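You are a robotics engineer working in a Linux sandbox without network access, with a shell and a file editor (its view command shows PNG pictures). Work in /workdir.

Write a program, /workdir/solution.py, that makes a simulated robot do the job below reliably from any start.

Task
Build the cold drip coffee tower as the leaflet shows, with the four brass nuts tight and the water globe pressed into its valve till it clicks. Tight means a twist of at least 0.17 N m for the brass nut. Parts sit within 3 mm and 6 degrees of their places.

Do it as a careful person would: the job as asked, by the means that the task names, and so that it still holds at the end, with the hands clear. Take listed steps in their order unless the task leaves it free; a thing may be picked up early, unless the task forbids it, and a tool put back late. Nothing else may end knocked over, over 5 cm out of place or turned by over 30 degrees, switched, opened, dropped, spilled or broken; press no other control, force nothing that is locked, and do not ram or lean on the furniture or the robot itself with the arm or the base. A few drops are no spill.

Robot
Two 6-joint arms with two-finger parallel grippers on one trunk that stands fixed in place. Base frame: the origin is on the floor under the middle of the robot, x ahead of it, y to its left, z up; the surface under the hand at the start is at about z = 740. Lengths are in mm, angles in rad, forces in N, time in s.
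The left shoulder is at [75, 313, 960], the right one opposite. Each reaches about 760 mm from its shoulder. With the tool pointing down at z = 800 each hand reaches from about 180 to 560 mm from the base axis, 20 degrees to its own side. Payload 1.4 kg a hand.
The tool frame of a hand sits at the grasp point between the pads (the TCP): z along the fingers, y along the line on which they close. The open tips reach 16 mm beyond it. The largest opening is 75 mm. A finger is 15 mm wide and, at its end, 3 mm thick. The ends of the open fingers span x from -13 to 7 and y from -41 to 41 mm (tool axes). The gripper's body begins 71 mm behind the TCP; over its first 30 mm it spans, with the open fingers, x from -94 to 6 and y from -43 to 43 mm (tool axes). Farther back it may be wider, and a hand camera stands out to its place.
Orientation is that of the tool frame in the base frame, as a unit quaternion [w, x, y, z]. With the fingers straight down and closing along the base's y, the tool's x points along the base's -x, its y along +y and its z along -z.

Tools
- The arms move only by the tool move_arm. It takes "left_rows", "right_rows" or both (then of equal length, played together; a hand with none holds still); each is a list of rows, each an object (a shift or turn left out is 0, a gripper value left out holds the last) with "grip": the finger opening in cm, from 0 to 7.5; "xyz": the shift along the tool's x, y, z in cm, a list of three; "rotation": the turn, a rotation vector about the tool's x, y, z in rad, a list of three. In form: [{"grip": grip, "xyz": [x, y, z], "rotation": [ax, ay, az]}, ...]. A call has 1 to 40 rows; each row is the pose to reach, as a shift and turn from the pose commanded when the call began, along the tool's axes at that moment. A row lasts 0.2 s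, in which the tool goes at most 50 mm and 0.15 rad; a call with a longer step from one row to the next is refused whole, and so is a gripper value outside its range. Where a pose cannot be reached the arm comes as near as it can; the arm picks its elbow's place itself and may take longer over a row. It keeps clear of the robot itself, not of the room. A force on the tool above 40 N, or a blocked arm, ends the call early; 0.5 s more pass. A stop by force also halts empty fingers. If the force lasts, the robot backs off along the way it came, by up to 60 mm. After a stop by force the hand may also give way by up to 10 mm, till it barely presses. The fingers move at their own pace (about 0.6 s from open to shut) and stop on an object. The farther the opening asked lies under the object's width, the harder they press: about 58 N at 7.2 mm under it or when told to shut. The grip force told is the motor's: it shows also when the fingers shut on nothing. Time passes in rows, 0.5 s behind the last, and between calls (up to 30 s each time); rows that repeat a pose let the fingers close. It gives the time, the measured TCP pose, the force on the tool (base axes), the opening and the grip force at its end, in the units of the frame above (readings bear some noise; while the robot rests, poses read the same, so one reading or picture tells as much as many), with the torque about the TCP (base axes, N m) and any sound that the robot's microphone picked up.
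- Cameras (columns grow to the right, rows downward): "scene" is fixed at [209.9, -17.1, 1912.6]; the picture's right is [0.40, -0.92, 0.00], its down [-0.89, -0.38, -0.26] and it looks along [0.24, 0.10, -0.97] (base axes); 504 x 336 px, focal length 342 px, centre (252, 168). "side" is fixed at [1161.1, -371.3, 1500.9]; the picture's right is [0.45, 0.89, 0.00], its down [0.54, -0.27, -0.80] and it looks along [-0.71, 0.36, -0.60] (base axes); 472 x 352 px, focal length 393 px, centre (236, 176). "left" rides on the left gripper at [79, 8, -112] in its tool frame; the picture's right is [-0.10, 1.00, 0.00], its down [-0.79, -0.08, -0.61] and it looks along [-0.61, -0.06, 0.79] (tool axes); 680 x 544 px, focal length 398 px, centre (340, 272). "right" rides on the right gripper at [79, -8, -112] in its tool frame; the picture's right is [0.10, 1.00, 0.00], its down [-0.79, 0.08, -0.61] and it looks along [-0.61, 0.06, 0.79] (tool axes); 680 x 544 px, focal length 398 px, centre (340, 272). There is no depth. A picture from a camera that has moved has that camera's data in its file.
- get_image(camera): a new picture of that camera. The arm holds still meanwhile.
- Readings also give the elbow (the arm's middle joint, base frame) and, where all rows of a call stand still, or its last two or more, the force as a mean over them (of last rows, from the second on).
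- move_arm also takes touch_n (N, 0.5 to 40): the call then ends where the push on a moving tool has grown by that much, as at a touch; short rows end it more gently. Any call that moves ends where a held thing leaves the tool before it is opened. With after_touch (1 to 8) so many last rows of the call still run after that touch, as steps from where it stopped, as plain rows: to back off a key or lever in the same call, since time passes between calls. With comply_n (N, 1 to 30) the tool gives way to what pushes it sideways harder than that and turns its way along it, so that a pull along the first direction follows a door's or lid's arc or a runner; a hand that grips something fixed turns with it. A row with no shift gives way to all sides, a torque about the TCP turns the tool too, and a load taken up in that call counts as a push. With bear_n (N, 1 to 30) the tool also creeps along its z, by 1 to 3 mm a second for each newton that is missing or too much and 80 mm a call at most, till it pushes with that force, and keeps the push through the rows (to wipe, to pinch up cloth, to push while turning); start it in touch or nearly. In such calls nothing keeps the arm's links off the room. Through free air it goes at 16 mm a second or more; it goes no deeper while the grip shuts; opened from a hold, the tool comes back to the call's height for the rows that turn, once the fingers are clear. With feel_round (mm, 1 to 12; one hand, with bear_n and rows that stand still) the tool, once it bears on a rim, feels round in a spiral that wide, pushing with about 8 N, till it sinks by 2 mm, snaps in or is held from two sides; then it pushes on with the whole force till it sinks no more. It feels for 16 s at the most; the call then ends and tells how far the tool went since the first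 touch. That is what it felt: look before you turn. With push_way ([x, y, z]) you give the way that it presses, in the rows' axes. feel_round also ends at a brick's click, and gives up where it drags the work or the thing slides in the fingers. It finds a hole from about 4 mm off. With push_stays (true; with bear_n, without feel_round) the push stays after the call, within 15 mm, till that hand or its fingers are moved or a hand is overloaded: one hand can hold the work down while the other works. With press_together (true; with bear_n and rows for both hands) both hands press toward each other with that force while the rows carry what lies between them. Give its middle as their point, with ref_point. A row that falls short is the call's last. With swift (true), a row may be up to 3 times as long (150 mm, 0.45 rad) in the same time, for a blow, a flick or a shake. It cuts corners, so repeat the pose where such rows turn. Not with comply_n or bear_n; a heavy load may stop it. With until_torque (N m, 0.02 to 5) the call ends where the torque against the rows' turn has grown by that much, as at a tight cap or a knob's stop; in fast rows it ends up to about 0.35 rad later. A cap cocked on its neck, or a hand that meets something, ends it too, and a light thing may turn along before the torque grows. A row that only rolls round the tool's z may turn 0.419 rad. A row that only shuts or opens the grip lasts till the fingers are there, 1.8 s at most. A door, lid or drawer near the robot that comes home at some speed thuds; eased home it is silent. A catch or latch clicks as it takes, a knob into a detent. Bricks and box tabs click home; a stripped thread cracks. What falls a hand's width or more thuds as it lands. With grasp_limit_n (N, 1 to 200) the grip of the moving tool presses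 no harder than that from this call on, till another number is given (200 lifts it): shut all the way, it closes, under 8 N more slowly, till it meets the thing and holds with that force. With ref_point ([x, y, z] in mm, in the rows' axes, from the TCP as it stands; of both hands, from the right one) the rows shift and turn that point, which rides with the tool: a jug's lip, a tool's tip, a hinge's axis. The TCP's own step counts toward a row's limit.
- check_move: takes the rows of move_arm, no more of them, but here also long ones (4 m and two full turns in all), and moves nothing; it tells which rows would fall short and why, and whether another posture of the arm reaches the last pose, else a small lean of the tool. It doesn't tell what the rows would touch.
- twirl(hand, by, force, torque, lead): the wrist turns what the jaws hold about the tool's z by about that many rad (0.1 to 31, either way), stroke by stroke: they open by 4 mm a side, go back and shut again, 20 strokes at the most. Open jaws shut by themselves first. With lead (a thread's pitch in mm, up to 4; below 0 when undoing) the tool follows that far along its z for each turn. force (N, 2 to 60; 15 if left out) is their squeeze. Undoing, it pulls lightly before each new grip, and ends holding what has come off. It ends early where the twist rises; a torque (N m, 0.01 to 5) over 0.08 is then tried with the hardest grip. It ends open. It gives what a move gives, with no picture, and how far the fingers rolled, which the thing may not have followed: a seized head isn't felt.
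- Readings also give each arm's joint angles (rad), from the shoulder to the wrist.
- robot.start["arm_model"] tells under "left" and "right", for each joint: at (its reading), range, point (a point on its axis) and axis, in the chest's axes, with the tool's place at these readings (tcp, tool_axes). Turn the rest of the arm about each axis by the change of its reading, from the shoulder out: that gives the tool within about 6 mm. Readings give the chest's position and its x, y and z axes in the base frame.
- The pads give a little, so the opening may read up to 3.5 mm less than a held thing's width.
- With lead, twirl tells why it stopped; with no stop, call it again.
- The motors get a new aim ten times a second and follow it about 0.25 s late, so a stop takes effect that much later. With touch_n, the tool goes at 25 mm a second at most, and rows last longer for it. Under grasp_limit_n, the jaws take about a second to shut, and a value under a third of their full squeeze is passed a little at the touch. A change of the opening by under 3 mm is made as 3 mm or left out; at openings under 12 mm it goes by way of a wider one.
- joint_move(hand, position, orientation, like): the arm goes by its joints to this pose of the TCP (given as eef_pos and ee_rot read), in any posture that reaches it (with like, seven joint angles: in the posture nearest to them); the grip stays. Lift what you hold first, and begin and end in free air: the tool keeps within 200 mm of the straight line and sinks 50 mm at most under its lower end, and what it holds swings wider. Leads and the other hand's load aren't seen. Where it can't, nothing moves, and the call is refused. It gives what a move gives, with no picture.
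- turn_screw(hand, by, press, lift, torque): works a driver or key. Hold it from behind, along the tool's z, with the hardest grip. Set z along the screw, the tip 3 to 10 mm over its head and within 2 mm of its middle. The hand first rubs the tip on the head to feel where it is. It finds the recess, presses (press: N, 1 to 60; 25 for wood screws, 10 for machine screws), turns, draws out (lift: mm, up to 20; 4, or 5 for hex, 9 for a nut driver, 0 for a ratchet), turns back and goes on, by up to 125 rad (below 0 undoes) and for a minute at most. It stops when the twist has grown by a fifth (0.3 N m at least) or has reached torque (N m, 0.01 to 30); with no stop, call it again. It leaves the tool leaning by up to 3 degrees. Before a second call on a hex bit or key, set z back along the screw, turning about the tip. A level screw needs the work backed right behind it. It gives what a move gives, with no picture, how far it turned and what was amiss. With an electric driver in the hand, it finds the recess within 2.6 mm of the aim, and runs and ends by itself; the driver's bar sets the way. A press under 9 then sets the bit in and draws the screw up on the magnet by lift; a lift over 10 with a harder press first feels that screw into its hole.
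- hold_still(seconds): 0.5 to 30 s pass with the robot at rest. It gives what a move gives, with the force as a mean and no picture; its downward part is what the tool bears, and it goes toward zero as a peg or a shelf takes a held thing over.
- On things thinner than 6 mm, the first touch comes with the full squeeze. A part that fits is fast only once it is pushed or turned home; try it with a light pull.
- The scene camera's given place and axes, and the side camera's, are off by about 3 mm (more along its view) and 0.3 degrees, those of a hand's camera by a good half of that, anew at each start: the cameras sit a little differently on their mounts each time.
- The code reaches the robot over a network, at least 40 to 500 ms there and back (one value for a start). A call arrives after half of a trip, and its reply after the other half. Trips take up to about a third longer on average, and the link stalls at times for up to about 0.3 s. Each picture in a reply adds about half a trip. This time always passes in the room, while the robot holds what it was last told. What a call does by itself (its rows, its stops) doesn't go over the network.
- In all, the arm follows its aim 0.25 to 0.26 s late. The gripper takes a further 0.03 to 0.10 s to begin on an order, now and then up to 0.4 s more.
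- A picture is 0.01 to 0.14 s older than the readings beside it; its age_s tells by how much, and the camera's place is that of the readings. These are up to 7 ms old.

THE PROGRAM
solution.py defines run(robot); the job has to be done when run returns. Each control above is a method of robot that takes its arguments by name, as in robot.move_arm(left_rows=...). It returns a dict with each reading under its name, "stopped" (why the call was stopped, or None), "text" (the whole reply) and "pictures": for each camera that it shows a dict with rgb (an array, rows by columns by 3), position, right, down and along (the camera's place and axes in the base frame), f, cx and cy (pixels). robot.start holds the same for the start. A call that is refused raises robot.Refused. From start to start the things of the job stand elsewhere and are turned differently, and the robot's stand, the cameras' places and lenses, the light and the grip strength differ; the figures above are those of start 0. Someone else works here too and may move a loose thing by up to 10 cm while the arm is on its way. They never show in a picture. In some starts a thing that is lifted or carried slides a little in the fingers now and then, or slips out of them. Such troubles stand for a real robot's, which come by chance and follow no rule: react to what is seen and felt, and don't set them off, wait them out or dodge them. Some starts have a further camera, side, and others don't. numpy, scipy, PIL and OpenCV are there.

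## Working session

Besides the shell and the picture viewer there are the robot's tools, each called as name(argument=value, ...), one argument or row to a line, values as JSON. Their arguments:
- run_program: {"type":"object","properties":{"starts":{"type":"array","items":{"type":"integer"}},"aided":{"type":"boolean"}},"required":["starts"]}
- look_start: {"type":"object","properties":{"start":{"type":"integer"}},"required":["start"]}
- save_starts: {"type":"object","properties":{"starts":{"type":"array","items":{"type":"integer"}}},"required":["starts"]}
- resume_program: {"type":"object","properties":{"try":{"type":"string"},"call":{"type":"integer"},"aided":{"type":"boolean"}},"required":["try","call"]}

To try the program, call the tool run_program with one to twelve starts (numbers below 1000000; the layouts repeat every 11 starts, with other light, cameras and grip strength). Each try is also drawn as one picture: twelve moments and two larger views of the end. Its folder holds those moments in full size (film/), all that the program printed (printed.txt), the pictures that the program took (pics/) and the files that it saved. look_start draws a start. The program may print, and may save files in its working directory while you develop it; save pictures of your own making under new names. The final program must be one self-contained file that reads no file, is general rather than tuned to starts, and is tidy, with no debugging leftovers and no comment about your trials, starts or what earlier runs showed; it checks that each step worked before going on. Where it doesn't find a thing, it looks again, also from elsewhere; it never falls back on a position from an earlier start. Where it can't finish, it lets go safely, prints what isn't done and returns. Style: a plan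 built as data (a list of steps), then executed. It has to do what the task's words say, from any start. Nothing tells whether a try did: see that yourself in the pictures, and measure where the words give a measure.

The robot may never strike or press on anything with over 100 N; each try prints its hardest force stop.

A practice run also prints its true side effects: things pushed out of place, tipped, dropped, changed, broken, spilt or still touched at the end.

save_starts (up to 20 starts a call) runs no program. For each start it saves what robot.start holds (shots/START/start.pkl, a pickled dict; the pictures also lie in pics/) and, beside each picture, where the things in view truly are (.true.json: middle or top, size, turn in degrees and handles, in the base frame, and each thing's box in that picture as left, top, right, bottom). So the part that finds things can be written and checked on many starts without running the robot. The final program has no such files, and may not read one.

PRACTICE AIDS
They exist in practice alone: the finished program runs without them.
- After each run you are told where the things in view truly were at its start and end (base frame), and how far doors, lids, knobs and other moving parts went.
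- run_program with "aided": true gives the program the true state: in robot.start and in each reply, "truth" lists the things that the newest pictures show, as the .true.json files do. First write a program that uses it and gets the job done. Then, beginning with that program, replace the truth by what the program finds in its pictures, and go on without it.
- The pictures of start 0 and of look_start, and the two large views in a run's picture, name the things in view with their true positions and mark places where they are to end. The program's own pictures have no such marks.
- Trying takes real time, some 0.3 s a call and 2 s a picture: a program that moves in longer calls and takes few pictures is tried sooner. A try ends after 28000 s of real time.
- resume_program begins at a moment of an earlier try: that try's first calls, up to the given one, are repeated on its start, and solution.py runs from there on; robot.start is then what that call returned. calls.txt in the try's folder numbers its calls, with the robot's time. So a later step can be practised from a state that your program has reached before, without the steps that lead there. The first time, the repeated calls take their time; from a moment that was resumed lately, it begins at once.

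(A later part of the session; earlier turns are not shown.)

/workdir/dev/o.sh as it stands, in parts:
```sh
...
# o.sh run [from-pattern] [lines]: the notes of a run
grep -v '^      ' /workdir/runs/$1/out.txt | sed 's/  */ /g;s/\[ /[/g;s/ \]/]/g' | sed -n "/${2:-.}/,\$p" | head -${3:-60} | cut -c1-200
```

run_program(
  starts=[0,1,2,3,4,5,6,7,8,9,10,11],
  aided=true,
)

```text
start 0: the program ran to its end; ended at 2030 s after 894 calls; force stops 0; side effects: none; picture: runs/023_start0/film.png
truly, at the start (base frame, mm): stone tower base middle [507.0, 21.0, 754.0], turned -82.0 degrees; amber carafe middle [440.0, -147.0, 785.0], turned -102.0 degrees; dark pillar middle [390.0, 399.0, 825.0], turned -94.0 degrees; pale pillar middle [440.0, 396.0, 825.0], turned -94.0 degrees; dark pillar middle [386.0, 349.0, 825.0], turned -94.0 degrees; pale pillar middle [436.0, 346.0, 825.0], turned -94.0 degrees; dark pillar middle [383.0, 300.0, 825.0], turned -94.0 degrees; pale pillar middle [433.0, 296.0, 825.0], turned -94.0 degrees; dark pillar middle [379.0, 250.0, 825.0], turned -94.0 degrees; pale pillar middle [429.0, 246.0, 825.0], turned -94.0 degrees; tower shelf middle [635.0, 226.0, 746.0], turned -2.0 degrees; tower shelf middle [584.0, 385.0, 746.0], turned -7.0 degrees; glass grounds cup middle [659.0, -15.0, 796.0], turned -68.0 degrees; white filter disc middle [544.0, -144.0, 778.0], turned -71.0 degrees; brass drip valve middle [691.0, -90.0, 777.0], turned -68.0 degrees; globe lid middle [520.0, -346.0, 756.0], turned -79.0 degrees
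truly, at the end (base frame, mm): stone tower base middle [418.0, 12.0, 754.0], turned -57.0 degrees; amber carafe middle [418.0, 12.0, 808.0], turned -85.0 degrees; pale pillar middle [342.0, 46.0, 961.0], turned -151.0 degrees; dark pillar middle [419.0, -71.0, 829.0], turned -149.0 degrees; pale pillar middle [419.0, -71.0, 961.0], turned -151.0 degrees; dark pillar middle [494.0, -22.0, 829.0], turned -149.0 degrees; pale pillar middle [494.0, -22.0, 961.0], turned -151.0 degrees; dark pillar middle [417.0, 95.0, 829.0], turned -149.0 degrees; pale pillar middle [417.0, 95.0, 961.0], turned -151.0 degrees; tower shelf middle [418.0, 12.0, 889.0], turned -57.0 degrees; tower shelf middle [418.0, 12.0, 1011.0], turned -57.0 degrees; glass grounds cup middle [417.0, 12.0, 911.0], turned -42.0 degrees; white filter disc middle [417.0, 11.0, 936.0], turned -38.0 degrees; brass drip valve middle [419.0, 10.0, 1014.0], turned -56.0 degrees; globe lid middle [418.0, 13.0, 1135.0], turned -31.0 degrees; brass nut middle [417.0, 95.0, 1025.0], turned -89.0 degrees
calls 894 clock 2029.8 real 8189

start 1: the program ran to its end; ended at 970 s after 412 calls; force stops 0; side effects: tower lower3 on the floor; picture: runs/023_start1/film.png
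truly, at the start (base frame, mm): stone tower base middle [494.0, 31.0, 754.0], turned -87.0 degrees; amber carafe middle [507.0, -214.0, 785.0], turned -91.0 degrees; dark pillar middle [373.0, 373.0, 825.0], turned -91.0 degrees; pale pillar middle [423.0, 373.0, 825.0], turned -91.0 degrees; dark pillar middle [372.0, 323.0, 825.0], turned -91.0 degrees; pale pillar middle [422.0, 323.0, 825.0], turned -91.0 degrees; dark pillar middle [372.0, 273.0, 825.0], turned -91.0 degrees; pale pillar middle [422.0, 273.0, 825.0], turned -91.0 degrees; dark pillar middle [371.0, 223.0, 825.0], turned -91.0 degrees; pale pillar middle [421.0, 223.0, 825.0], turned -91.0 degrees; tower shelf middle [558.0, 213.0, 746.0], turned -5.0 degrees; tower shelf middle [567.0, 371.0, 746.0], turned -5.0 degrees; glass grounds cup middle [657.0, -65.0, 796.0], turned -77.0 degrees; white filter disc middle [420.0, -253.0, 778.0], turned -67.0 degrees; brass drip valve middle [675.0, -145.0, 777.0], turned -77.0 degrees; globe lid middle [382.0, -338.0, 756.0], turned -112.0 degrees
truly, at the end (base frame, mm): stone tower base middle [417.0, 6.0, 754.0], turned -57.0 degrees; amber carafe middle [417.0, 7.0, 808.0], turned -58.0 degrees; dark pillar middle [418.0, -77.0, 829.0], turned -147.0 degrees; pale pillar middle [423.0, 373.0, 825.0], turned -91.0 degrees; dark pillar middle [416.0, 89.0, 829.0], turned -147.0 degrees; pale pillar middle [423.0, 323.0, 825.0], turned -91.0 degrees; dark pillar middle [493.0, -28.0, 829.0], turned -146.0 degrees; pale pillar middle [422.0, 273.0, 825.0], turned -91.0 degrees; dark pillar middle [331.0, 176.0, 10.0], turned -122.0 degrees; pale pillar middle [421.0, 223.0, 825.0], turned -91.0 degrees; tower shelf middle [558.0, 213.0, 746.0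], turned -5.0 degrees; tower shelf middle [567.0, 371.0, 746.0], turned -5.0 degrees; glass grounds cup middle [657.0, -65.0, 796.0], turned -77.0 degrees; white filter disc middle [420.0, -253.0, 778.0], turned -67.0 degrees; brass drip valve middle [675.0, -145.0, 777.0], turned -77.0 degrees; globe lid middle [382.0, -338.0, 756.0], turned -112.0 degrees
calls 412 clock 969.5 real 2190

start 2: the program ran to its end; ended at 1548 s after 662 calls; force stops 0; side effects: tower upper1 on the floor; tower upper3 on the floor; picture: runs/023_start2/film.png
truly, at the start (base frame, mm): stone tower base middle [572.0, 33.0, 754.0], turned -72.0 degrees; amber carafe middle [452.0, -136.0, 785.0], turned -64.0 degrees; dark pillar middle [368.0, 349.0, 825.0], turned -96.0 degrees; pale pillar middle [418.0, 343.0, 825.0], turned -96.0 degrees; dark pillar middle [363.0, 299.0, 825.0], turned -96.0 degrees; pale pillar middle [412.0, 294.0, 825.0], turned -96.0 degrees; dark pillar middle [357.0, 250.0, 825.0], turned -96.0 degrees; pale pillar middle [407.0, 244.0, 825.0], turned -96.0 degrees; dark pillar middle [351.0, 200.0, 825.0], turned -96.0 degrees; pale pillar middle [401.0, 194.0, 825.0], turned -96.0 degrees; tower shelf middle [551.0, 217.0, 746.0], turned 3.0 degrees; tower shelf middle [578.0, 390.0, 746.0], turned 7.0 degrees; glass grounds cup middle [591.0, -188.0, 796.0], turned -82.0 degrees; white filter disc middle [450.0, -243.0, 778.0], turned -66.0 degrees; brass drip valve middle [602.0, -269.0, 777.0], turned -82.0 degrees; globe lid middle [485.0, -367.0, 756.0], turned -74.0 degrees
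truly, at the end (base frame, mm): stone tower base middle [433.0, 10.0, 754.0], turned -50.0 degrees; amber carafe middle [433.0, 11.0, 808.0], turned -55.0 degrees; dark pillar middle [354.0, 36.0, 829.0], turned -140.0 degrees; pale pillar middle [342.0, -205.0, 750.0], turned 14.0 degrees; dark pillar middle [423.0, 93.0, 829.0], turned -141.0 degrees; pale pillar middle [442.0, -40.0, 905.0], turned -65.0 degrees; dark pillar middle [512.0, -15.0, 829.0], turned -140.0 degrees; tower shelf middle [342.0, -82.0, 746.0], turned -48.0 degrees; tower shelf middle [433.0, 11.0, 889.0], turned -50.0 degrees; glass grounds cup middle [433.0, 10.0, 911.0], turned -60.0 degrees; white filter disc middle [433.0, 10.0, 936.0], turned -47.0 degrees; brass drip valve middle [602.0, -269.0, 777.0], turned -82.0 degrees; globe lid middle [485.0, -367.0, 756.0], turned -74.0 degrees; brass nut middle [363.0, 434.0, 748.0], turned -65.0 degrees; brass nut middle [361.0, -237.0, 748.0], turned -142.0 degrees; brass nut middle [391.0, -329.0, 748.0], turned -128.0 degrees
calls 662 clock 1547.9 real 4133

start 3: the program ran to its end; ended at 990 s after 505 calls; force stops 0; side effects: tower shelf0 is still touched; picture: runs/023_start3/film.png
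truly, at the start (base frame, mm): stone tower base middle [563.0, 30.0, 754.0], turned -116.0 degrees; amber carafe middle [432.0, -150.0, 785.0], turned -93.0 degrees; dark pillar middle [362.0, 344.0, 825.0], turned -80.0 degrees; pale pillar middle [411.0, 352.0, 825.0], turned -80.0 degrees; dark pillar middle [370.0, 294.0, 825.0], turned -80.0 degrees; pale pillar middle [420.0, 303.0, 825.0], turned -80.0 degrees; dark pillar middle [379.0, 245.0, 825.0], turned -80.0 degrees; pale pillar middle [428.0, 253.0, 825.0], turned -80.0 degrees; dark pillar middle [387.0, 196.0, 825.0], turned -80.0 degrees; pale pillar middle [436.0, 204.0, 825.0], turned -80.0 degrees; tower shelf middle [605.0, 223.0, 746.0], turned 1.0 degrees; tower shelf middle [625.0, 371.0, 746.0], turned 4.0 degrees; glass grounds cup middle [541.0, -195.0, 796.0], turned -84.0 degrees; white filter disc middle [445.0, -264.0, 778.0], turned -100.0 degrees; brass drip valve middle [549.0, -276.0, 777.0], turned -84.0 degrees; globe lid middle [445.0, -361.0, 756.0], turned -84.0 degrees
truly, at the end (base frame, mm): stone tower base middle [426.0, -2.0, 754.0], turned -49.0 degrees; amber carafe middle [425.0, -2.0, 808.0], turned -66.0 degrees; dark pillar middle [438.0, -84.0, 829.0], turned -139.0 degrees; pale pillar middle [438.0, -84.0, 961.0], turned -138.0 degrees; dark pillar middle [414.0, 81.0, 829.0], turned -139.0 degrees; pale pillar middle [414.0, 81.0, 961.0], turned -138.0 degrees; dark pillar middle [346.0, 21.0, 829.0], turned -139.0 degrees; pale pillar middle [506.0, -25.0, 961.0], turned -139.0 degrees; dark pillar middle [506.0, -25.0, 829.0], turned -139.0 degrees; pale pillar middle [346.0, 21.0, 961.0], turned -139.0 degrees; tower shelf middle [427.0, -3.0,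 1055.0], turned -50.0 degrees; tower shelf middle [426.0, -1.0, 889.0], turned -49.0 degrees; glass grounds cup middle [425.0, -1.0, 911.0], turned -49.0 degrees; white filter disc middle [424.0, -2.0, 936.0], turned -59.0 degrees; brass drip valve middle [549.0, -276.0, 777.0], turned -84.0 degrees; globe lid middle [445.0, -361.0, 756.0], turned -84.0 degrees
solution.py:794: RuntimeWarning: divide by zero encountered in divide
  depth = np.r_[ray * np.linalg.norm(ray) / view.f * 0.15 / size, 0, 0, 0]
  return multiply(a.ravel()[:, newaxis], b.ravel()[newaxis, :], out)
solution.py:661: RuntimeWarning: invalid value encountered in matmul
  gain = self.P @ H.T @ np.linalg.inv(np.eye(len(H)) + info @ spread)
ValueError('cannot convert float NaN to integer')
calls 505 clock 989.0 real 2403

start 4: the program ran to its end; ended at 1151 s after 516 calls; force stops 0; side effects: tower upper2 on the floor; picture: runs/023_start4/film.png
truly, at the start (base frame, mm): stone tower base middle [522.0, 19.0, 754.0], turned -106.0 degrees; amber carafe middle [388.0, -139.0, 785.0], turned -95.0 degrees; dark pillar middle [397.0, 405.0, 825.0], turned -96.0 degrees; pale pillar middle [447.0, 400.0, 825.0], turned -96.0 degrees; dark pillar middle [392.0, 355.0, 825.0], turned -96.0 degrees; pale pillar middle [442.0, 350.0, 825.0], turned -96.0 degrees; dark pillar middle [387.0, 305.0, 825.0], turned -96.0 degrees; pale pillar middle [437.0, 300.0, 825.0], turned -96.0 degrees; dark pillar middle [382.0, 255.0, 825.0], turned -96.0 degrees; pale pillar middle [432.0, 251.0, 825.0], turned -96.0 degrees; tower shelf middle [598.0, 202.0, 746.0], turned 0.0 degrees; tower shelf middle [589.0, 396.0, 746.0], turned -2.0 degrees; glass grounds cup middle [545.0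, -156.0, 796.0], turned -91.0 degrees; white filter disc middle [393.0, -250.0, 778.0], turned -81.0 degrees; brass drip valve middle [544.0, -238.0, 777.0], turned -91.0 degrees; globe lid middle [407.0, -337.0, 756.0], turned -69.0 degrees
truly, at the end (base frame, mm): stone tower base middle [428.0, 0.0, 754.0], turned -48.0 degrees; amber carafe middle [427.0, 0.0, 808.0], turned -81.0 degrees; dark pillar middle [348.0, 21.0, 829.0], turned -138.0 degrees; pale pillar middle [447.0, 400.0, 825.0], turned -96.0 degrees; dark pillar middle [442.0, -82.0, 829.0], turned -138.0 degrees; pale pillar middle [442.0, 350.0, 825.0], turned -96.0 degrees; pale pillar middle [60.0, 357.0, 10.0], turned -13.0 degrees; dark pillar middle [509.0, -22.0, 829.0], turned -138.0 degrees; pale pillar middle [508.0, -22.0, 961.0], turned -138.0 degrees; tower shelf middle [428.0, 0.0, 889.0], turned -48.0 degrees; tower shelf middle [589.0, 396.0, 746.0], turned -2.0 degrees; glass grounds cup middle [429.0, 0.0, 911.0], turned -63.0 degrees; white filter disc middle [429.0, 1.0, 936.0], turned -39.0 degrees; brass drip valve middle [543.0, -238.0, 777.0], turned -91.0 degrees; globe lid middle [407.0, -337.0, 756.0], turned -69.0 degrees; brass nut middle [399.0, 169.0, 748.0], turned -100.0 degrees
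calls 516 clock 1150.7 real 3103

start 5: the program ran to its end; ended at 1477 s after 717 calls; force stops 1, the hardest at 40 N; side effects: tower filter on the floor; picture: runs/023_start5/film.png
truly, at the start (base frame, mm): stone tower base middle [506.0, 78.0, 754.0], turned -107.0 degrees; amber carafe middle [513.0, -141.0, 785.0], turned -94.0 degrees; dark pillar middle [372.0, 389.0, 825.0], turned -97.0 degrees; pale pillar middle [422.0, 383.0, 825.0], turned -97.0 degrees; dark pillar middle [366.0, 339.0, 825.0], turned -97.0 degrees; pale pillar middle [416.0, 334.0, 825.0], turned -97.0 degrees; dark pillar middle [360.0, 290.0, 825.0], turned -97.0 degrees; pale pillar middle [410.0, 284.0, 825.0], turned -97.0 degrees; dark pillar middle [355.0, 240.0, 825.0], turned -97.0 degrees; pale pillar middle [404.0, 234.0, 825.0], turned -97.0 degrees; tower shelf middle [565.0, 262.0, 746.0], turned 3.0 degrees; tower shelf middle [600.0, 415.0, 746.0], turned -1.0 degrees; glass grounds cup middle [689.0, -29.0, 796.0], turned -90.0 degrees; white filter disc middle [396.0, -144.0, 778.0], turned -123.0 degrees; brass drip valve middle [689.0, -111.0, 777.0], turned -90.0 degrees; globe lid middle [504.0, -276.0, 756.0], turned -83.0 degrees
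truly, at the end (base frame, mm): stone tower base middle [383.0, 37.0, 754.0], turned -59.0 degrees; amber carafe middle [383.0, 36.0, 808.0], turned -89.0 degrees; dark pillar middle [300.0, 76.0, 830.0], turned -149.0 degrees; pale pillar middle [415.0, 451.0, 750.0], turned -24.0 degrees; dark pillar middle [385.0, -49.0, 831.0], turned -149.0 degrees; pale pillar middle [390.0, -155.0, 750.0], turned 113.0 degrees; dark pillar middle [390.0, 117.0, 830.0], turned -149.0 degrees; pale pillar middle [483.0, 103.0, 760.0], turned -85.0 degrees; dark pillar middle [463.0, -3.0, 830.0], turned -149.0 degrees; pale pillar middle [536.0, -50.0, 753.0], turned -17.0 degrees; tower shelf middle [587.0, -32.0, 824.0], turned 70.0 degrees; tower shelf middle [392.0, 32.0, 891.0], turned -58.0 degrees; glass grounds cup middle [355.0, 72.0, 924.0], turned 160.0 degrees; white filter disc middle [-548.0, 305.0, 15.0], turned -90.0 degrees; brass drip valve middle [689.0, -112.0, 777.0], turned -90.0 degrees; globe lid middle [504.0, -276.0, 756.0], turned -83.0 degrees
calls 717 clock 1477.1 real 4267

start 6: the program ran to its end; ended at 1542 s after 641 calls; force stops 0; side effects: none; picture: runs/023_start6/film.png
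truly, at the start (base frame, mm): stone tower base middle [494.0, 19.0, 754.0], turned -83.0 degrees; amber carafe middle [404.0, -143.0, 785.0], turned -79.0 degrees; dark pillar middle [331.0, 345.0, 825.0], turned -86.0 degrees; pale pillar middle [380.0, 348.0, 825.0], turned -86.0 degrees; dark pillar middle [334.0, 295.0, 825.0], turned -86.0 degrees; pale pillar middle [384.0, 298.0, 825.0], turned -86.0 degrees; dark pillar middle [338.0, 245.0, 825.0], turned -86.0 degrees; pale pillar middle [388.0, 249.0, 825.0], turned -86.0 degrees; dark pillar middle [342.0, 195.0, 825.0], turned -86.0 degrees; pale pillar middle [392.0, 199.0, 825.0], turned -86.0 degrees; tower shelf middle [562.0, 205.0, 746.0], turned 6.0 degrees; tower shelf middle [522.0, 362.0, 746.0], turned -5.0 degrees; glass grounds cup middle [600.0, -169.0, 796.0], turned -60.0 degrees; white filter disc middle [480.0, -245.0, 778.0], turned -89.0 degrees; brass drip valve middle [640.0, -240.0, 777.0], turned -60.0 degrees; globe lid middle [488.0, -374.0, 756.0], turned -122.0 degrees
truly, at the end (base frame, mm): stone tower base middle [400.0, 18.0, 754.0], turned -67.0 degrees; amber carafe middle [400.0, 17.0, 808.0], turned -92.0 degrees; dark pillar middle [386.0, -64.0, 829.0], turned -157.0 degrees; pale pillar middle [386.0, -64.0, 961.0], turned -157.0 degrees; dark pillar middle [413.0, 100.0, 829.0], turned -157.0 degrees; pale pillar middle [413.0, 100.0, 961.0], turned -157.0 degrees; dark pillar middle [469.0, -29.0, 829.0], turned -155.0 degrees; pale pillar middle [469.0, -29.0, 961.0], turned -157.0 degrees; dark pillar middle [330.0, 64.0, 829.0], turned -156.0 degrees; pale pillar middle [330.0, 64.0, 961.0], turned -156.0 degrees; tower shelf middle [400.0, 18.0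, 1011.0], turned -66.0 degrees; tower shelf middle [400.0, 18.0, 889.0], turned -66.0 degrees; glass grounds cup middle [400.0, 18.0, 911.0], turned -49.0 degrees; white filter disc middle [400.0, 18.0, 936.0], turned -83.0 degrees; brass drip valve middle [640.0, -240.0, 777.0], turned -60.0 degrees; globe lid middle [488.0, -374.0, 756.0], turned -122.0 degrees
calls 641 clock 1542.0 real 4274

start 7: the program ran to its end; ended at 1718 s after 785 calls; force stops 0; side effects: none; picture: runs/023_start7/film.png
truly, at the start (base frame, mm): stone tower base middle [505.0, 37.0, 754.0], turned -79.0 degrees; amber carafe middle [449.0, -140.0, 785.0], turned -93.0 degrees; dark pillar middle [345.0, 347.0, 825.0], turned -89.0 degrees; pale pillar middle [395.0, 348.0, 825.0], turned -89.0 degrees; dark pillar middle [346.0, 297.0, 825.0], turned -89.0 degrees; pale pillar middle [396.0, 298.0, 825.0], turned -89.0 degrees; dark pillar middle [347.0, 247.0, 825.0], turned -89.0 degrees; pale pillar middle [397.0, 248.0, 825.0], turned -89.0 degrees; dark pillar middle [348.0, 197.0, 825.0], turned -89.0 degrees; pale pillar middle [398.0, 198.0, 825.0], turned -89.0 degrees; tower shelf middle [573.0, 222.0, 746.0], turned -5.0 degrees; tower shelf middle [564.0, 381.0, 746.0], turned -3.0 degrees; glass grounds cup middle [651.0, -120.0, 796.0], turned -98.0 degrees; white filter disc middle [525.0, -236.0, 778.0], turned -129.0 degrees; brass drip valve middle [640.0, -201.0, 777.0], turned -98.0 degrees; globe lid middle [462.0, -371.0, 756.0], turned -66.0 degrees
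truly, at the end (base frame, mm): stone tower base middle [437.0, 4.0, 754.0], turned -66.0 degrees; amber carafe middle [437.0, 4.0, 808.0], turned -83.0 degrees; pale pillar middle [424.0, -78.0, 961.0], turned -156.0 degrees; dark pillar middle [449.0, 86.0, 829.0], turned -155.0 degrees; pale pillar middle [449.0, 86.0, 961.0], turned -155.0 degrees; dark pillar middle [367.0, 49.0, 829.0], turned -156.0 degrees; pale pillar middle [367.0, 49.0, 961.0], turned -156.0 degrees; dark pillar middle [507.0, -41.0, 829.0], turned -155.0 degrees; pale pillar middle [506.0, -41.0, 961.0], turned -155.0 degrees; tower shelf middle [385.0, 480.0, 756.0], turned -5.0 degrees; tower shelf middle [437.0, 4.0, 889.0], turned -66.0 degrees; glass grounds cup middle [437.0, 4.0, 911.0], turned -84.0 degrees; white filter disc middle [436.0, 4.0, 936.0], turned -106.0 degrees; brass drip valve middle [640.0, -201.0, 777.0], turned -98.0 degrees; globe lid middle [462.0, -371.0, 756.0], turned -66.0 degrees; brass nut middle [341.0, -200.0, 748.0], turned -103.0 degrees
calls 785 clock 1717.9 real 4227

start 8: the program ran to its end; ended at 1824 s after 777 calls; force stops 0; side effects: tower nut3 on the floor; picture: runs/023_start8/film.png
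truly, at the start (base frame, mm): stone tower base middle [676.0, 12.0, 754.0], turned -65.0 degrees; amber carafe middle [520.0, -128.0, 785.0], turned -85.0 degrees; dark pillar middle [433.0, 353.0, 825.0], turned -79.0 degrees; pale pillar middle [482.0, 363.0, 825.0], turned -79.0 degrees; dark pillar middle [443.0, 304.0, 825.0], turned -79.0 degrees; pale pillar middle [492.0, 313.0, 825.0], turned -79.0 degrees; dark pillar middle [452.0, 255.0, 825.0], turned -79.0 degrees; pale pillar middle [501.0, 264.0, 825.0], turned -79.0 degrees; dark pillar middle [462.0, 206.0, 825.0], turned -79.0 degrees; pale pillar middle [511.0, 215.0, 825.0], turned -79.0 degrees; tower shelf middle [637.0, 224.0, 746.0], turned -2.0 degrees; tower shelf middle [689.0, 403.0, 746.0], turned -1.0 degrees; glass grounds cup middle [730.0, -162.0, 796.0], turned -63.0 degrees; white filter disc middle [446.0, -232.0, 778.0], turned -116.0 degrees; brass drip valve middle [768.0, -235.0, 777.0], turned -63.0 degrees; globe lid middle [473.0, -327.0, 756.0], turned -84.0 degrees
truly, at the end (base frame, mm): stone tower base middle [466.0, 16.0, 754.0], turned -78.0 degrees; amber carafe middle [466.0, 16.0, 808.0], turned -59.0 degrees; dark pillar middle [437.0, -62.0, 829.0], turned -168.0 degrees; pale pillar middle [437.0, -61.0, 961.0], turned -169.0 degrees; dark pillar middle [496.0, 94.0, 829.0], turned -78.0 degrees; pale pillar middle [496.0, 94.0, 961.0], turned -78.0 degrees; dark pillar middle [525.0, -43.0, 829.0], turned -170.0 degrees; pale pillar middle [525.0, -43.0, 961.0], turned -172.0 degrees; pale pillar middle [408.0, 75.0, 961.0], turned -78.0 degrees; tower shelf middle [466.0, 16.0, 1011.0], turned -78.0 degrees; tower shelf middle [466.0, 16.0, 889.0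], turned -78.0 degrees; glass grounds cup middle [467.0, 17.0, 911.0], turned -33.0 degrees; white filter disc middle [468.0, 17.0, 936.0], turned -86.0 degrees; brass drip valve middle [768.0, -235.0, 777.0], turned -63.0 degrees; globe lid middle [473.0, -327.0, 756.0], turned -84.0 degrees; brass nut middle [440.0, 443.0, 748.0], turned 10.0 degrees
calls 777 clock 1816.2 real 5409

start 9: the program ran to its end; ended at 1751 s after 675 calls; force stops 0; side effects: none; picture: runs/023_start9/film.png
truly, at the start (base frame, mm): stone tower base middle [568.0, 28.0, 754.0], turned -109.0 degrees; amber carafe middle [519.0, -220.0, 785.0], turned -60.0 degrees; dark pillar middle [343.0, 332.0, 825.0], turned -72.0 degrees; pale pillar middle [390.0, 347.0, 825.0], turned -72.0 degrees; dark pillar middle [358.0, 284.0, 825.0], turned -72.0 degrees; pale pillar middle [405.0, 299.0, 825.0], turned -72.0 degrees; dark pillar middle [373.0, 236.0, 825.0], turned -72.0 degrees; pale pillar middle [420.0, 251.0, 825.0], turned -72.0 degrees; dark pillar middle [388.0, 189.0, 825.0], turned -72.0 degrees; pale pillar middle [435.0, 204.0, 825.0], turned -72.0 degrees; tower shelf middle [577.0, 221.0, 746.0], turned 8.0 degrees; tower shelf middle [578.0, 408.0, 746.0], turned -11.0 degrees; glass grounds cup middle [663.0, -157.0, 796.0], turned -97.0 degrees; white filter disc middle [412.0, -224.0, 778.0], turned -121.0 degrees; brass drip valve middle [654.0, -238.0, 777.0], turned -97.0 degrees; globe lid middle [421.0, -345.0, 756.0], turned -97.0 degrees
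truly, at the end (base frame, mm): stone tower base middle [420.0, -7.0, 754.0], turned -62.0 degrees; amber carafe middle [420.0, -8.0, 808.0], turned -32.0 degrees; dark pillar middle [413.0, -90.0, 829.0], turned -154.0 degrees; pale pillar middle [413.0, -90.0, 961.0], turned -154.0 degrees; dark pillar middle [427.0, 76.0, 829.0], turned -153.0 degrees; pale pillar middle [427.0, 76.0, 961.0], turned -153.0 degrees; dark pillar middle [492.0, -48.0, 829.0], turned -154.0 degrees; pale pillar middle [347.0, 34.0, 961.0], turned -153.0 degrees; dark pillar middle [347.0, 34.0, 829.0], turned -153.0 degrees; pale pillar middle [492.0, -48.0, 961.0], turned -64.0 degrees; tower shelf middle [420.0, -7.0, 1011.0], turned -62.0 degrees; tower shelf middle [420.0, -7.0, 889.0], turned -62.0 degrees; glass grounds cup middle [421.0, -7.0, 911.0], turned -62.0 degrees; white filter disc middle [421.0, -8.0, 936.0], turned -93.0 degrees; brass drip valve middle [654.0, -238.0, 777.0], turned -96.0 degrees; globe lid middle [421.0, -345.0, 756.0], turned -97.0 degrees
calls 675 clock 1750.6 real 5826

start 10: the program ran to its end; ended at 2583 s after 1029 calls; force stops 1, the hardest at 40 N; side effects: none; picture: runs/023_start10/film.png
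truly, at the start (base frame, mm): stone tower base middle [570.0, 10.0, 754.0], turned -106.0 degrees; amber carafe middle [403.0, -146.0, 785.0], turned -81.0 degrees; dark pillar middle [393.0, 384.0, 825.0], turned -112.0 degrees; pale pillar middle [439.0, 365.0, 825.0], turned -112.0 degrees; dark pillar middle [374.0, 337.0, 825.0], turned -112.0 degrees; pale pillar middle [421.0, 319.0, 825.0], turned -112.0 degrees; dark pillar middle [355.0, 291.0, 825.0], turned -112.0 degrees; pale pillar middle [402.0, 272.0, 825.0], turned -112.0 degrees; dark pillar middle [337.0, 245.0, 825.0], turned -112.0 degrees; pale pillar middle [383.0, 226.0, 825.0], turned -112.0 degrees; tower shelf middle [626.0, 206.0, 746.0], turned 4.0 degrees; tower shelf middle [596.0, 390.0, 746.0], turned -10.0 degrees; glass grounds cup middle [603.0, -176.0, 796.0], turned -78.0 degrees; white filter disc middle [393.0, -252.0, 778.0], turned -90.0 degrees; brass drip valve middle [620.0, -256.0, 777.0], turned -78.0 degrees; globe lid middle [496.0, -246.0, 756.0], turned -78.0 degrees
truly, at the end (base frame, mm): stone tower base middle [425.0, 8.0, 754.0], turned -64.0 degrees; amber carafe middle [425.0, 9.0, 808.0], turned -65.0 degrees; dark pillar middle [354.0, 51.0, 829.0], turned -156.0 degrees; pale pillar middle [354.0, 51.0, 961.0], turned -158.0 degrees; pale pillar middle [415.0, -75.0, 961.0], turned -158.0 degrees; dark pillar middle [435.0, 91.0, 829.0], turned -156.0 degrees; pale pillar middle [435.0, 91.0, 961.0], turned -158.0 degrees; dark pillar middle [496.0, -35.0, 829.0], turned -156.0 degrees; pale pillar middle [496.0, -35.0, 961.0], turned -158.0 degrees; tower shelf middle [425.0, 8.0, 889.0], turned -64.0 degrees; tower shelf middle [425.0, 8.0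, 1011.0], turned -64.0 degrees; glass grounds cup middle [424.0, 8.0, 911.0], turned -49.0 degrees; white filter disc middle [425.0, 9.0, 936.0], turned -65.0 degrees; brass drip valve middle [426.0, 7.0, 1014.0], turned -63.0 degrees; globe lid middle [425.0, 9.0, 1135.0], turned -52.0 degrees; brass nut middle [415.0, -75.0, 1025.0], turned -119.0 degrees
calls 1029 clock 2583.1 real 10409

start 11: the program ran to its end; ended at 1244 s after 585 calls; force stops 0; side effects: tower upper2 on the floor; tower nut3 on the floor; tower shelf1 on the floor; picture: runs/023_start11/film.png
truly, at the start (base frame, mm): stone tower base middle [507.0, 21.0, 754.0], turned -82.0 degrees; amber carafe middle [440.0, -147.0, 785.0], turned -102.0 degrees; dark pillar middle [390.0, 399.0, 825.0], turned -94.0 degrees; pale pillar middle [440.0, 396.0, 825.0], turned -94.0 degrees; dark pillar middle [386.0, 349.0, 825.0], turned -94.0 degrees; pale pillar middle [436.0, 346.0, 825.0], turned -94.0 degrees; dark pillar middle [383.0, 300.0, 825.0], turned -94.0 degrees; pale pillar middle [433.0, 296.0, 825.0], turned -94.0 degrees; dark pillar middle [379.0, 250.0, 825.0], turned -94.0 degrees; pale pillar middle [429.0, 246.0, 825.0], turned -94.0 degrees; tower shelf middle [635.0, 226.0, 746.0], turned -2.0 degrees; tower shelf middle [584.0, 385.0, 746.0], turned -7.0 degrees; glass grounds cup middle [659.0, -15.0, 796.0], turned -68.0 degrees; white filter disc middle [544.0, -144.0, 778.0], turned -71.0 degrees; brass drip valve middle [691.0, -90.0, 777.0], turned -68.0 degrees; globe lid middle [520.0, -346.0, 756.0], turned -79.0 degrees
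truly, at the end (base frame, mm): stone tower base middle [356.0, 63.0, 762.0], turned -115.0 degrees; amber carafe middle [363.0, 59.0, 815.0], turned -139.0 degrees; dark pillar middle [357.0, 139.0, 842.0], turned 155.0 degrees; pale pillar middle [420.0, 69.0, 907.0], turned -25.0 degrees; dark pillar middle [299.0, 12.0, 842.0], turned 155.0 degrees; pale pillar middle [325.0, 0.0, 973.0], turned 155.0 degrees; pale pillar middle [472.0, -97.0, 750.0], turned 149.0 degrees; tower shelf middle [379.0, 52.0, 895.0], turned -115.0 degrees; tower shelf middle [204.0, -384.0, 17.0], turned -157.0 degrees; glass grounds cup middle [382.0, 51.0, 917.0], turned -137.0 degrees; white filter disc middle [386.0, 49.0, 941.0], turned -108.0 degrees; brass drip valve middle [691.0, -90.0, 777.0], turned -67.0 degrees; globe lid middle [520.0, -346.0, 756.0], turned -79.0 degrees; brass nut middle [505.0, 70.0, 749.0], turned 131.0 degrees; brass nut middle [370.0, -237.0, 748.0], turned -124.0 degrees; glass water globe middle [722.0, -167.0, 811.0], turned -67.0 degrees
calls 585 clock 1244.3 real 3687
```

```bash
cd /workdir; for s in 0 1 2 3 4 5 6 7 8 9 10 11; do echo "== $s"; grep -E "STOP|^[a-z][a-z 0-9]*: |SLID.*True|Not done|tower is" runs/023_start$s/out.txt | sed 's/  */ /g;s/\[ /[/g' | cut -c1-190 | uniq -c | head -14; done
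```

```text
== 0
      1 base: the nut is not where it should be
      1 dark pillar 2: the dark pillar does not go home
      1 pale pillar 4: the pale pillar does not go home
      1 upper shelf: the base is not where it should be
      1 [524 t1022] SLID? left shelf True
      1 upper shelf: the base is not where it should be
      1 The tower is built.
== 1
      1 dark pillar 4: the dark pillar can't be made out in the hand
      1 [272 t644] SLID? left dark pillar True
      1 dark pillar 4: the dark pillar is not where it should be
      4 dark pillar 4: the dark pillar is nowhere to be seen
      1 Not done: dark pillar 4, lower shelf, cup, filter, pale pillar 1, pale pillar 3, pale pillar 2, pale pillar 4, upper shelf, nut 1, nut 2, nut 3, nut 4, valve, globe, lid, hands clear
== 2
      1 [149 t335] STOP right None 10.9 [12.2 -1. 1.4] None
      1 [151 t337] STOP right None 10.9 [11.7 0.5 2. ] None
      1 [153 t338] STOP right None 10.9 [13.3 -0.1 1.9] None
      1 [155 t340] STOP right None 10.9 [10.8 0.2 2.1] None
      1 [157 t342] STOP right None 10.9 [12.5 -0.4 4.6] None
      1 [159 t343] STOP right None 10.9 [12.3 -0.9 2.6] None
      1 [161 t345] STOP right None 10.9 [11.9 0.3 2.2] None
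      1 dark pillar 3: the dark pillar does not go home
      1 [332 t725] SLID? left shelf True
      1 [367 t800] SLID? right cup True
      1 [386 t839] SLID? left filter True
      1 [505 t1090] SLID? left shelf True
      1 upper shelf: the base is not where it should be
      1 [520 t1123] SLID? right shelf True
== 3
      1 dark pillar 1: the dark pillar is not where it should be
      1 dark pillar 1: the dark pillar does not go home
== 4
      1 lower shelf: the shelf is not where it should be
      2 pale pillar 3: the pale pillar does not go home
      1 [424 t951] SLID? right pale pillar True
      1 pale pillar 3: the pale pillar is not where it should be
      1 pale pillar 3: the pale pillar is nowhere to be seen
      1 pale pillar 3: the pale pillar is not where it should be
      1 pale pillar 3: the pale pillar is nowhere to be seen
      1 Not done: pale pillar 3, pale pillar 2, pale pillar 4, upper shelf, nut 1, nut 2, nut 3, nut 4, valve, globe, lid, hands clear
== 5
      1 [62 t130] STOP right stopped in row 17 (right hand): the held thing left the tool; the commanded pose is now the measured one 0.0 [-0.5 -0.6 0.4] None
      1 base: the nut slipped from the fingers
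      1 [163 t288] STOP right stopped in row 3 (right hand): the arm was blocked; the commanded pose is now the measured one 10.9 [0.3 -0.3 0.3] None
      1 dark pillar 1: the dark pillar does not go home
      1 upper shelf: the base is not where it should be
      2 nut 1: the nut is not where it should be
      1 [667 t1361] STOP left stopped in row 2 (left hand): the force on the tool passed its limit at 40 N (the readings are from after the stop); the commanded pose is now the measured one 29.6 [2.
      4 nut 1: the nut is not where it should be
      1 Not done: nut 1, nut 2, nut 3, nut 4, valve, globe, lid, hands clear
== 6
      1 [286 t696] SLID? left cup True
      1 upper shelf: the base is not where it should be
      1 [498 t1194] STOP left stopped in row 11 (left hand): the held thing left the tool; the commanded pose is now the measured one 18.7 [0.5 -1.3 0.6] None
      1 nut 1: the hand was stopped at a nut
      1 nut 1: the nut is not where it should be
      2 nut 1: the pale pillar is not where it should be
      1 nut 1: the nut can't be set in as it is held
      1 [622 t1498] SLID? left nut True
      1 nut 1: the nut is not where it should be
      1 Not done: nut 1, nut 2, nut 3, nut 4, valve, globe, lid, hands clear
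== 7
      1 [53 t128] STOP right stopped in row 14 (right hand): the held thing left the tool; the commanded pose is now the measured one 0.0 [1.1 1. -1.5] None
      1 base: the nut slipped from the fingers
      2 base: the nut is not where it should be
      1 [208 t468] STOP right None 10.8 [10. 2. 3.6] None
      1 [210 t470] STOP right None 10.8 [10.2 2.5 3.3] None
      1 [212 t472] STOP right None 10.8 [10.8 2.5 2.2] None
      1 [214 t473] STOP right None 10.8 [10.2 1.8 3.4] None
      1 base: the base is not where it should be
      1 [272 t608] SLID? left dark pillar True
      1 dark pillar 2: the dark pillar does not go home
      1 [601 t1353] SLID? right shelf True
      1 upper shelf: the base is not where it should be
      1 [613 t1384] STOP left stopped in row 13 (left hand): the held thing left the tool; the commanded pose is now the measured one 0.0 [0.8 1.2 -0.1] thud
      1 upper shelf: the shelf slipped from the fingers
== 8
      1 [119 t292] STOP right stopped in row 6 (right hand): the arm was blocked; the commanded pose is now the measured one 10.8 [1.4 0.5 -0.3] None
      1 [139 t324] STOP right stopped in row 6 (right hand): the arm was blocked; the commanded pose is now the measured one 10.8 [0.6 0.6 -0.3] None
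      1 [141 t328] STOP right stopped in row 9 (right hand): the arm was blocked; the commanded pose is now the measured one 10.8 [-0.1 0.2 0.9] None
      1 [143 t332] STOP right stopped in row 9 (right hand): the arm was blocked; the commanded pose is now the measured one 10.8 [-1. -0.1 0.6] None
      1 [145 t336] STOP right stopped in row 9 (right hand): the arm was blocked; the commanded pose is now the measured one 10.8 [0. 0.5 1.9] None
      1 [147 t339] STOP right stopped in row 8 (right hand): the arm was blocked; the commanded pose is now the measured one 10.8 [-0.6 -0.6 1.1] None
      1 [149 t343] STOP right stopped in row 8 (right hand): the arm was blocked; the commanded pose is now the measured one 10.8 [0.3 0. 0.9] None
      1 dark pillar 2: the dark pillar does not go home
      1 dark pillar 4: the dark pillar does not go home
      1 [422 t986] SLID? left cup True
      1 [446 t1035] SLID? left filter True
      1 pale pillar 3: the dark pillar is not where it should be
      1 [517 t1212] SLID? right pale pillar True
      1 [599 t1398] STOP left stopped in row 4 (left hand): the held thing left the tool; the commanded pose is now the measured one 0.0 [-0.6 0.2 -3.5] None
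== 9
      1 [145 t321] STOP left None 10.8 [9.5 -3. 2.3] None
      1 [147 t323] STOP left None 10.8 [10.1 -1.6 2.6] None
      1 [149 t325] STOP left None 10.8 [10.3 -2.6 3.3] None
      1 [151 t327] STOP left None 10.8 [10.8 -2.8 3. ] None
      1 [153 t329] STOP left None 10.8 [10.1 -2.6 2.9] None
      1 [155 t331] STOP left None 10.8 [11.5 -2.9 2.7] None
      1 upper shelf: the base is not where it should be
      1 [594 t1476] STOP right stopped in row 33 (right hand): the held thing left the tool; the commanded pose is now the measured one 18.7 [1. 0.5 0.3] None
      1 nut 1: the hand was stopped at a nut
      1 [607 t1513] STOP right stopped in row 33 (right hand): the held thing left the tool; the commanded pose is now the measured one 18.7 [3.8 2.9 2.9] None
      1 nut 1: the hand was stopped at a nut
      1 [620 t1550] STOP right stopped in row 16 (right hand): the held thing left the tool; the commanded pose is now the measured one 21.2 [1.2 -0.2 0.6] None
      1 nut 1: the hand was stopped at a nut
      1 [632 t1581] STOP right stopped in row 33 (right hand): the held thing left the tool; the commanded pose is now the measured one 21.2 [0.9 -0.2 0.3] None
== 10
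      1 [118 t256] STOP left stopped in row 4 (left hand): the arm was blocked; the commanded pose is now the measured one 10.9 [0.8 0.6 1.1] None
      1 [133 t282] STOP left stopped in row 1 (left hand): the force on the tool passed its limit at 40 N (the readings are from after the stop); the commanded pose is now the measured one 10.9 [-0.
      1 [144 t296] STOP left stopped in row 2 (left hand): the arm was blocked; the commanded pose is now the measured one 11.1 [-0.5 -0.3 1.3] None
      1 carafe: the carafe is not where it should be
      2 dark pillar 1: the dark pillar is not where it should be
      2 dark pillar 3: the dark pillar is not where it should be
      1 dark pillar 4: the dark pillar is not where it should be
      1 [343 t741] SLID? right dark pillar True
      1 dark pillar 4: the dark pillar does not go home
      1 [579 t1256] STOP left stopped in row 9 (left hand): the held thing left the tool; the commanded pose is now the measured one 0.0 [-1. 0.1 -2.9] None
      1 upper shelf: the shelf slipped from the fingers
      1 upper shelf: the base is not where it should be
      1 [622 t1349] SLID? left shelf True
      1 valve: the valve is not where it should be
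== 11
      2 nut 1: the nut is not where it should be
      1 nut 1: the pale pillar is not where it should be
      3 nut 1: the nut is not where it should be
      1 Not done: nut 1, nut 2, nut 3, nut 4, valve, globe, lid, hands clear
```

```bash
cd /workdir && cat > dev/g.sh <<'E'
#!/bin/bash
# g.sh run first last [all]: notes between two call numbers
awk -v a=$2 -v b=$3 -v all=$4 '/^\[[0-9]+ t/{split(substr($1,2),x," ");n=x[1]+0} n>=a&&n<=b&&(all||!/^      /)&&!/^  File|^    [^ ]|^Traceback|^(solution\.)?Trouble|^ *[~^]+$/' /workdir/runs/$1/out.txt | sed 's/  */ /g;s/\[ /[/g;s/ \]/]/g' | uniq | cut -c1-170
E
chmod +x dev/g.sh; for s in 0 2 3 5 7; do echo == $s; grep -v '^      ' runs/023_start$s/out.txt | grep -B14 -m1 "dark pillar does not go home" | sed 's/  */ /g;s/\[ /[/g;s/ \]/]/g' | uniq | cut -c1-150; done
```

```text
== 0
[221 t425] pick miss [1.13 -1.12 1.03] [0.22 0.02 0.12]
[223 t429] closed 19.1 [0.31 0.88 0.14] [-0.22 -0.18 0.14]
[224 t431] lifted 19.1 [0.7 0.3 -2.9]
[235 t462] aligned [0.24 0.02 17.14] [0.11 -0.1 -0.16]
[236 t464] gap [3.51 -0.2 13.71] [0.1 -0.65 -0.03] [2.1 -1.8 6.8]
[237 t467] gap [3.41 0.07 14.17] [0.02 -0.7 0.] [-3.4 2.1 1.2]
[238 t470] gap [2.65 0.92 13.74] [-0.02 -0.64 -0.01] [-1.3 1.6 2.4]
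[239 t472] gap [2.82 0.03 13.84] [0.02 -0.68 0.01] [-2.7 3.4 2.4]
[240 t473] gap [3.81 0.2 14.84] [-0.02 -0.89 0.] [-1.4 0.3 -0.1]
dark pillar 2: the dark pillar does not go home
== 2
[217 t468] gap [-3.02 0.83 0.85] [0.13 0.33 0.29] [2.3 1.3 -1.3]
[221 t473] placed dark pillar [-1.35 1.67 -0.3] [0.07 -0.34 0.35]
[221 t473] fit dark pillar left 0.37 23.0
[226 t484] pick miss [-0.99 0.12 0.88] [0.02 0.2 -0.17]
[228 t488] closed 19.2 [-0.72 -0.73 0.05] [0.26 0.09 -0.1]
[229 t491] lifted 19.1 [0.3 -0.1 -2.3]
[240 t519] aligned [0.06 -0.33 18.82] [-0.01 -0.01 -0.18]
[241 t523] gap [2.43 0.64 14.62] [0.15 -0.56 0.01] [1.9 -1.7 10.1]
[242 t526] gap [2.33 0.58 15.17] [0.18 -0.59 -0.05] [-3.5 2.1 1.7]
[243 t528] gap [2.01 -0.56 14.85] [0.08 -0.41 -0.12] [-3.5 1.4 2.8]
[244 t530] gap [3.09 -0.01 16.] [0.17 -0.63 -0.1] [1.7 -1.2 0.]
dark pillar 3: the dark pillar does not go home
== 3
[171 t335] MISHAP
[175 t346] guess dark pillar [376.7 244.2 759.02]
[177 t350] fit dark pillar left 0.56 37.0
[182 t359] pick miss [0.62 0.92 -0.08] [-0.22 0.2 -0.]
[183 t360] closed 19.0 [0.69 -0.37 -0.31] [-0.05 0.11 0.]
[184 t362] lifted 19.0 [0.2 -1.3 -3.5]
[194 t383] aligned [-2.6 -0.11 18.09] [-0.03 0.32 0.01]
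[196 t389] gap [6.25 1.59 12.87] [0.2 -0.9 -0.02] [3.4 -2.5 6.]
[197 t391] gap [5.16 1.76 13.03] [0.07 -0.63 0.14] [-1.4 0.5 1.8]
[198 t394] gap [4.76 0.86 12.63] [0.03 -0.63 -0.06] [4.4 -2.5 5.3]
[199 t395] gap [5.71 0.59 13.88] [-0.01 -0.84 -0.13] [-0.6 0.8 -1.1]
dark pillar 1: the dark pillar does not go home
== 5
[213 t388] pick miss [1.64 1.36 1.8] [-0.26 0.11 0.06]
[215 t392] closed 19.1 [0.05 1.35 0.51] [-0.04 0.02 0.08]
[216 t394] lifted 19.1 [0.7 0.2 -3.4]
[227 t423] aligned [0.62 -0.11 18.48] [0.04 -0.01 -0.3]
[228 t426] gap [3.91 0.49 13.07] [0.2 -0.74 0.03] [3.9 -0.8 6.5]
[229 t428] gap [3.15 1.1 13.73] [0.19 -0.65 0.07] [-2.8 1.4 0.]
[230 t431] gap [2.32 0.81 12.74] [0.25 -0.49 0.08] [-6.7 3.4 2.1]
[231 t434] gap [2.38 0.83 12.89] [0.26 -0.5 0.08] [-2.2 0.9 2.8]
[232 t435] gap [3.82 1.32 14.51] [0.35 -0.78 0.08] [-1.7 0.3 -1.2]
dark pillar 1: the dark pillar does not go home
== 7
[312 t705] gap [-0.05 0.37 0.38] [0.24 -0.15 -0.05] [2.4 -0.8 -0.2]
[316 t710] placed dark pillar [0.05 0.53 0.02] [0.09 0.11 0.51]
[316 t710] fit dark pillar left 0.54 37.0
[321 t722] pick miss [0.76 -0.76 1.65] [0.16 0.34 0.1]
[325 t732] closed 19.2 [-0.86 -0.38 0.19] [0.07 -0.04 -0.05]
[326 t735] lifted 19.2 [-1.9 -0.2 -2.7]
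[337 t767] aligned [-0.19 -1.4 17.35] [-0.1 0.02 -0.24]
[341 t779] gap [2.12 0.59 13.46] [0.08 -0.55 0.03] [2.6 -1.5 7.4]
[342 t782] gap [2.26 0.45 13.42] [0.24 -0.46 -0.14] [-1.8 1.6 1.7]
[343 t785] gap [1.33 1.06 13.15] [0.16 -0.29 -0.04] [0.2 -0.8 4.4]
[344 t786] gap [3.22 1.73 14.26] [0.24 -0.74 -0.02] [3.3 -3.4 0.9]
dark pillar 2: the dark pillar does not go home
```

```bash
cd /workdir && dev/g.sh 023_start2 229 258 1; cat dev/s.py
```

```text
[229 t491] lifted 19.1 [0.3 -0.1 -2.3]
 left base ok 0.74 s4 n234 d[-2.4 0.1 -1.]
 left dark pillar ok 0.67 s2 n160 d[1.9 -2.1 0.6]
 right shelf ok 0.77 s1 n336 d[1.1 -1.7 -0.8]
 right pillar rack ok 0.82 s3 n213 d[0.6 -0.3 -0.4]
 right pale pillar ok 0.83 s0 n206 d[-0.1 0. 0.]
 right dark pillar ok 0.76 s1 n200 d[-0.1 0.2 0.]
 right shelf ok 0.68 s2 n193 d[-0.1 0.3 0.3]
 right base ok 0.66 s27 n290 d[-1. 1.3 -0.9]
 right dark pillar ok 0.79 s19 n148 d[-2.5 3.7 1.5]
 right shelf ok 0.82 s2 n317 d[0.2 0.3 0.3]
 right pillar rack ok 0.81 s4 n212 d[0. -0.4 -0.4]
 right pale pillar ok 0.82 s0 n206 d[0. -0.1 0.1]
 right dark pillar ok 0.79 s4 n200 d[-0.3 0.2 0.1]
 right shelf ok 0.66 s3 n187 d[-0.1 0.4 0.3]
 right base ok 0.67 s12 n323 d[-0.6 0.3 -0.1]
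 right dark pillar ok 0.80 s1 n142 d[0.3 -0.3 0.3]
 left shelf ok 0.72 s4 n68 d[0.6 1. 0.6]
 left dark pillar ok 0.67 s2 n72 d[0.5 0.1 0.1]
 left base ok 0.62 s4 n268 d[0.1 0.4 -0.2]
 left dark pillar ok 0.52 s2 n166 d[0.1 0. -0.5]
[240 t519] aligned [0.06 -0.33 18.82] [-0.01 -0.01 -0.18]
[241 t523] gap [2.43 0.64 14.62] [0.15 -0.56 0.01] [1.9 -1.7 10.1]
[242 t526] gap [2.33 0.58 15.17] [0.18 -0.59 -0.05] [-3.5 2.1 1.7]
[243 t528] gap [2.01 -0.56 14.85] [0.08 -0.41 -0.12] [-3.5 1.4 2.8]
[244 t530] gap [3.09 -0.01 16.] [0.17 -0.63 -0.1] [1.7 -1.2 0.]
 right shelf ok 0.81 s4 n324 d[0.1 -0.4 -0.4]
 right pillar rack ok 0.79 s9 n213 d[0.3 -0.5 -0.4]
 right pale pillar ok 0.80 s4 n206 d[0.3 -0.3 -0.]
 right dark pillar ok 0.79 s1 n200 d[0. 0.2 0.1]
 right shelf ok 0.67 s0 n183 d[-0.1 0.1 -0.]
 right base ok 0.70 s7 n331 d[-0.4 0.1 0.1]
 right dark pillar ok 0.83 s2 n150 d[-0. -0.2 -1.4]
 left dark pillar ok 0.70 s5 n77 d[-0.7 -0.7 0.1]
 left shelf ok 0.73 s1 n65 d[0.4 -0.2 0.1]
 left base ok 0.65 s4 n264 d[-0.5 0.3 -0.]
 left dark pillar ok 0.54 s0 n164 d[-0. -0.2 0.2]
dark pillar 3: the dark pillar does not go home
<run_path>.Trouble: the dark pillar does not go home
[251 t533] MISHAP
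 left shelf ok 0.81 s0 n73 d[0. -0.2 -0.2]
 left dark pillar ok 0.75 s5 n62 d[-1.3 -0. -0.4]
 left base ok 0.66 s3 n237 d[-0.4 0.2 -0.1]
 left dark pillar ok 0.53 s0 n164 d[0.2 -0.3 -0.1]
 right shelf ok 0.82 s0 n311 d[0.8 -0.7 -0.1]
 right shelf ok 0.77 s1 n230 d[-0.1 0.3 0.3]
 right pillar rack ok 0.84 s3 n215 d[0.5 -0.3 -0.4]
 right dark pillar ok 0.82 s1 n200 d[0. 0.2 0.1]
 right dark pillar ok 0.74 s3 n189 d[-0.1 0.8 -0.3]
 right base ok 0.75 s12 n329 d[-0.8 0.3 -0.3]
 right dark pillar ok 0.86 s2 n145 d[-0.4 0.7 0.4]
 right shelf ok 0.83 s0 n305 d[0.1 0.1 -0.1]
 right shelf ok 0.75 s1 n227 d[-0.1 0.2 0.1]
 right pillar rack ok 0.82 s3 n214 d[0. -0.2 -0.3]
 right dark pillar ok 0.82 s1 n200 d[-0.1 0.2 0.1]
 right dark pillar ok 0.73 s2 n190 d[-0. 0.3 0.1]
 right base ok 0.76 s9 n328 d[-0.6 0.2 -0.1]
 right dark pillar ok 0.87 s1 n140 d[-0. -0.1 -0.3]
 left dark pillar ok 0.61 s5 n74 d[0.8 0.7 -0.]
 left shelf ok 0.79 s1 n69 d[-0. 0.3 0.2]
 left base ok 0.63 s2 n265 d[-0.3 0.1 0.]
 left dark pillar ok 0.48 s1 n165 d[0.1 -0.1 -0.1]
#!/usr/bin/env python3
"s.py run first last [scale] [cols] [plain]: the pictures of these calls with the fitted edges"
from an import *
import sys
run,a,b=sys.argv[1],int(sys.argv[2]),int(sys.argv[3]);sc=float(sys.argv[4]) if len(sys.argv)>4 else .9;cols=int(sys.argv[5]) if len(sys.argv)>5 else 3
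S=shots('/workdir/runs/'+run);ims=[]
for n,f in files(run).items():
    if a<=n<=b:
        im=cv2.resize(cv2.imread(f),None,fx=sc,fy=sc,interpolation=cv2.INTER_CUBIC);t=''
        for s in S:
            if s['file']==f:
                t+=f" {s['name'][:6]}{s['score']:.2f}"
                for p in s['px'] if len(sys.argv)<7 else []: cv2.circle(im,tuple(np.round(((p+.5)*sc-.5)*16).astype(int)),10,(255,0,255) if s['ok'] else (0,0,255),-1,cv2.LINE_AA,4)
        cv2.putText(im,f'{n} {f.split("_")[-1][0]}'+t,(2,im.shape[0]-6),0,.42,(0,255,255));ims.append(im)
sheet(ims,min(cols,len(ims)))
```

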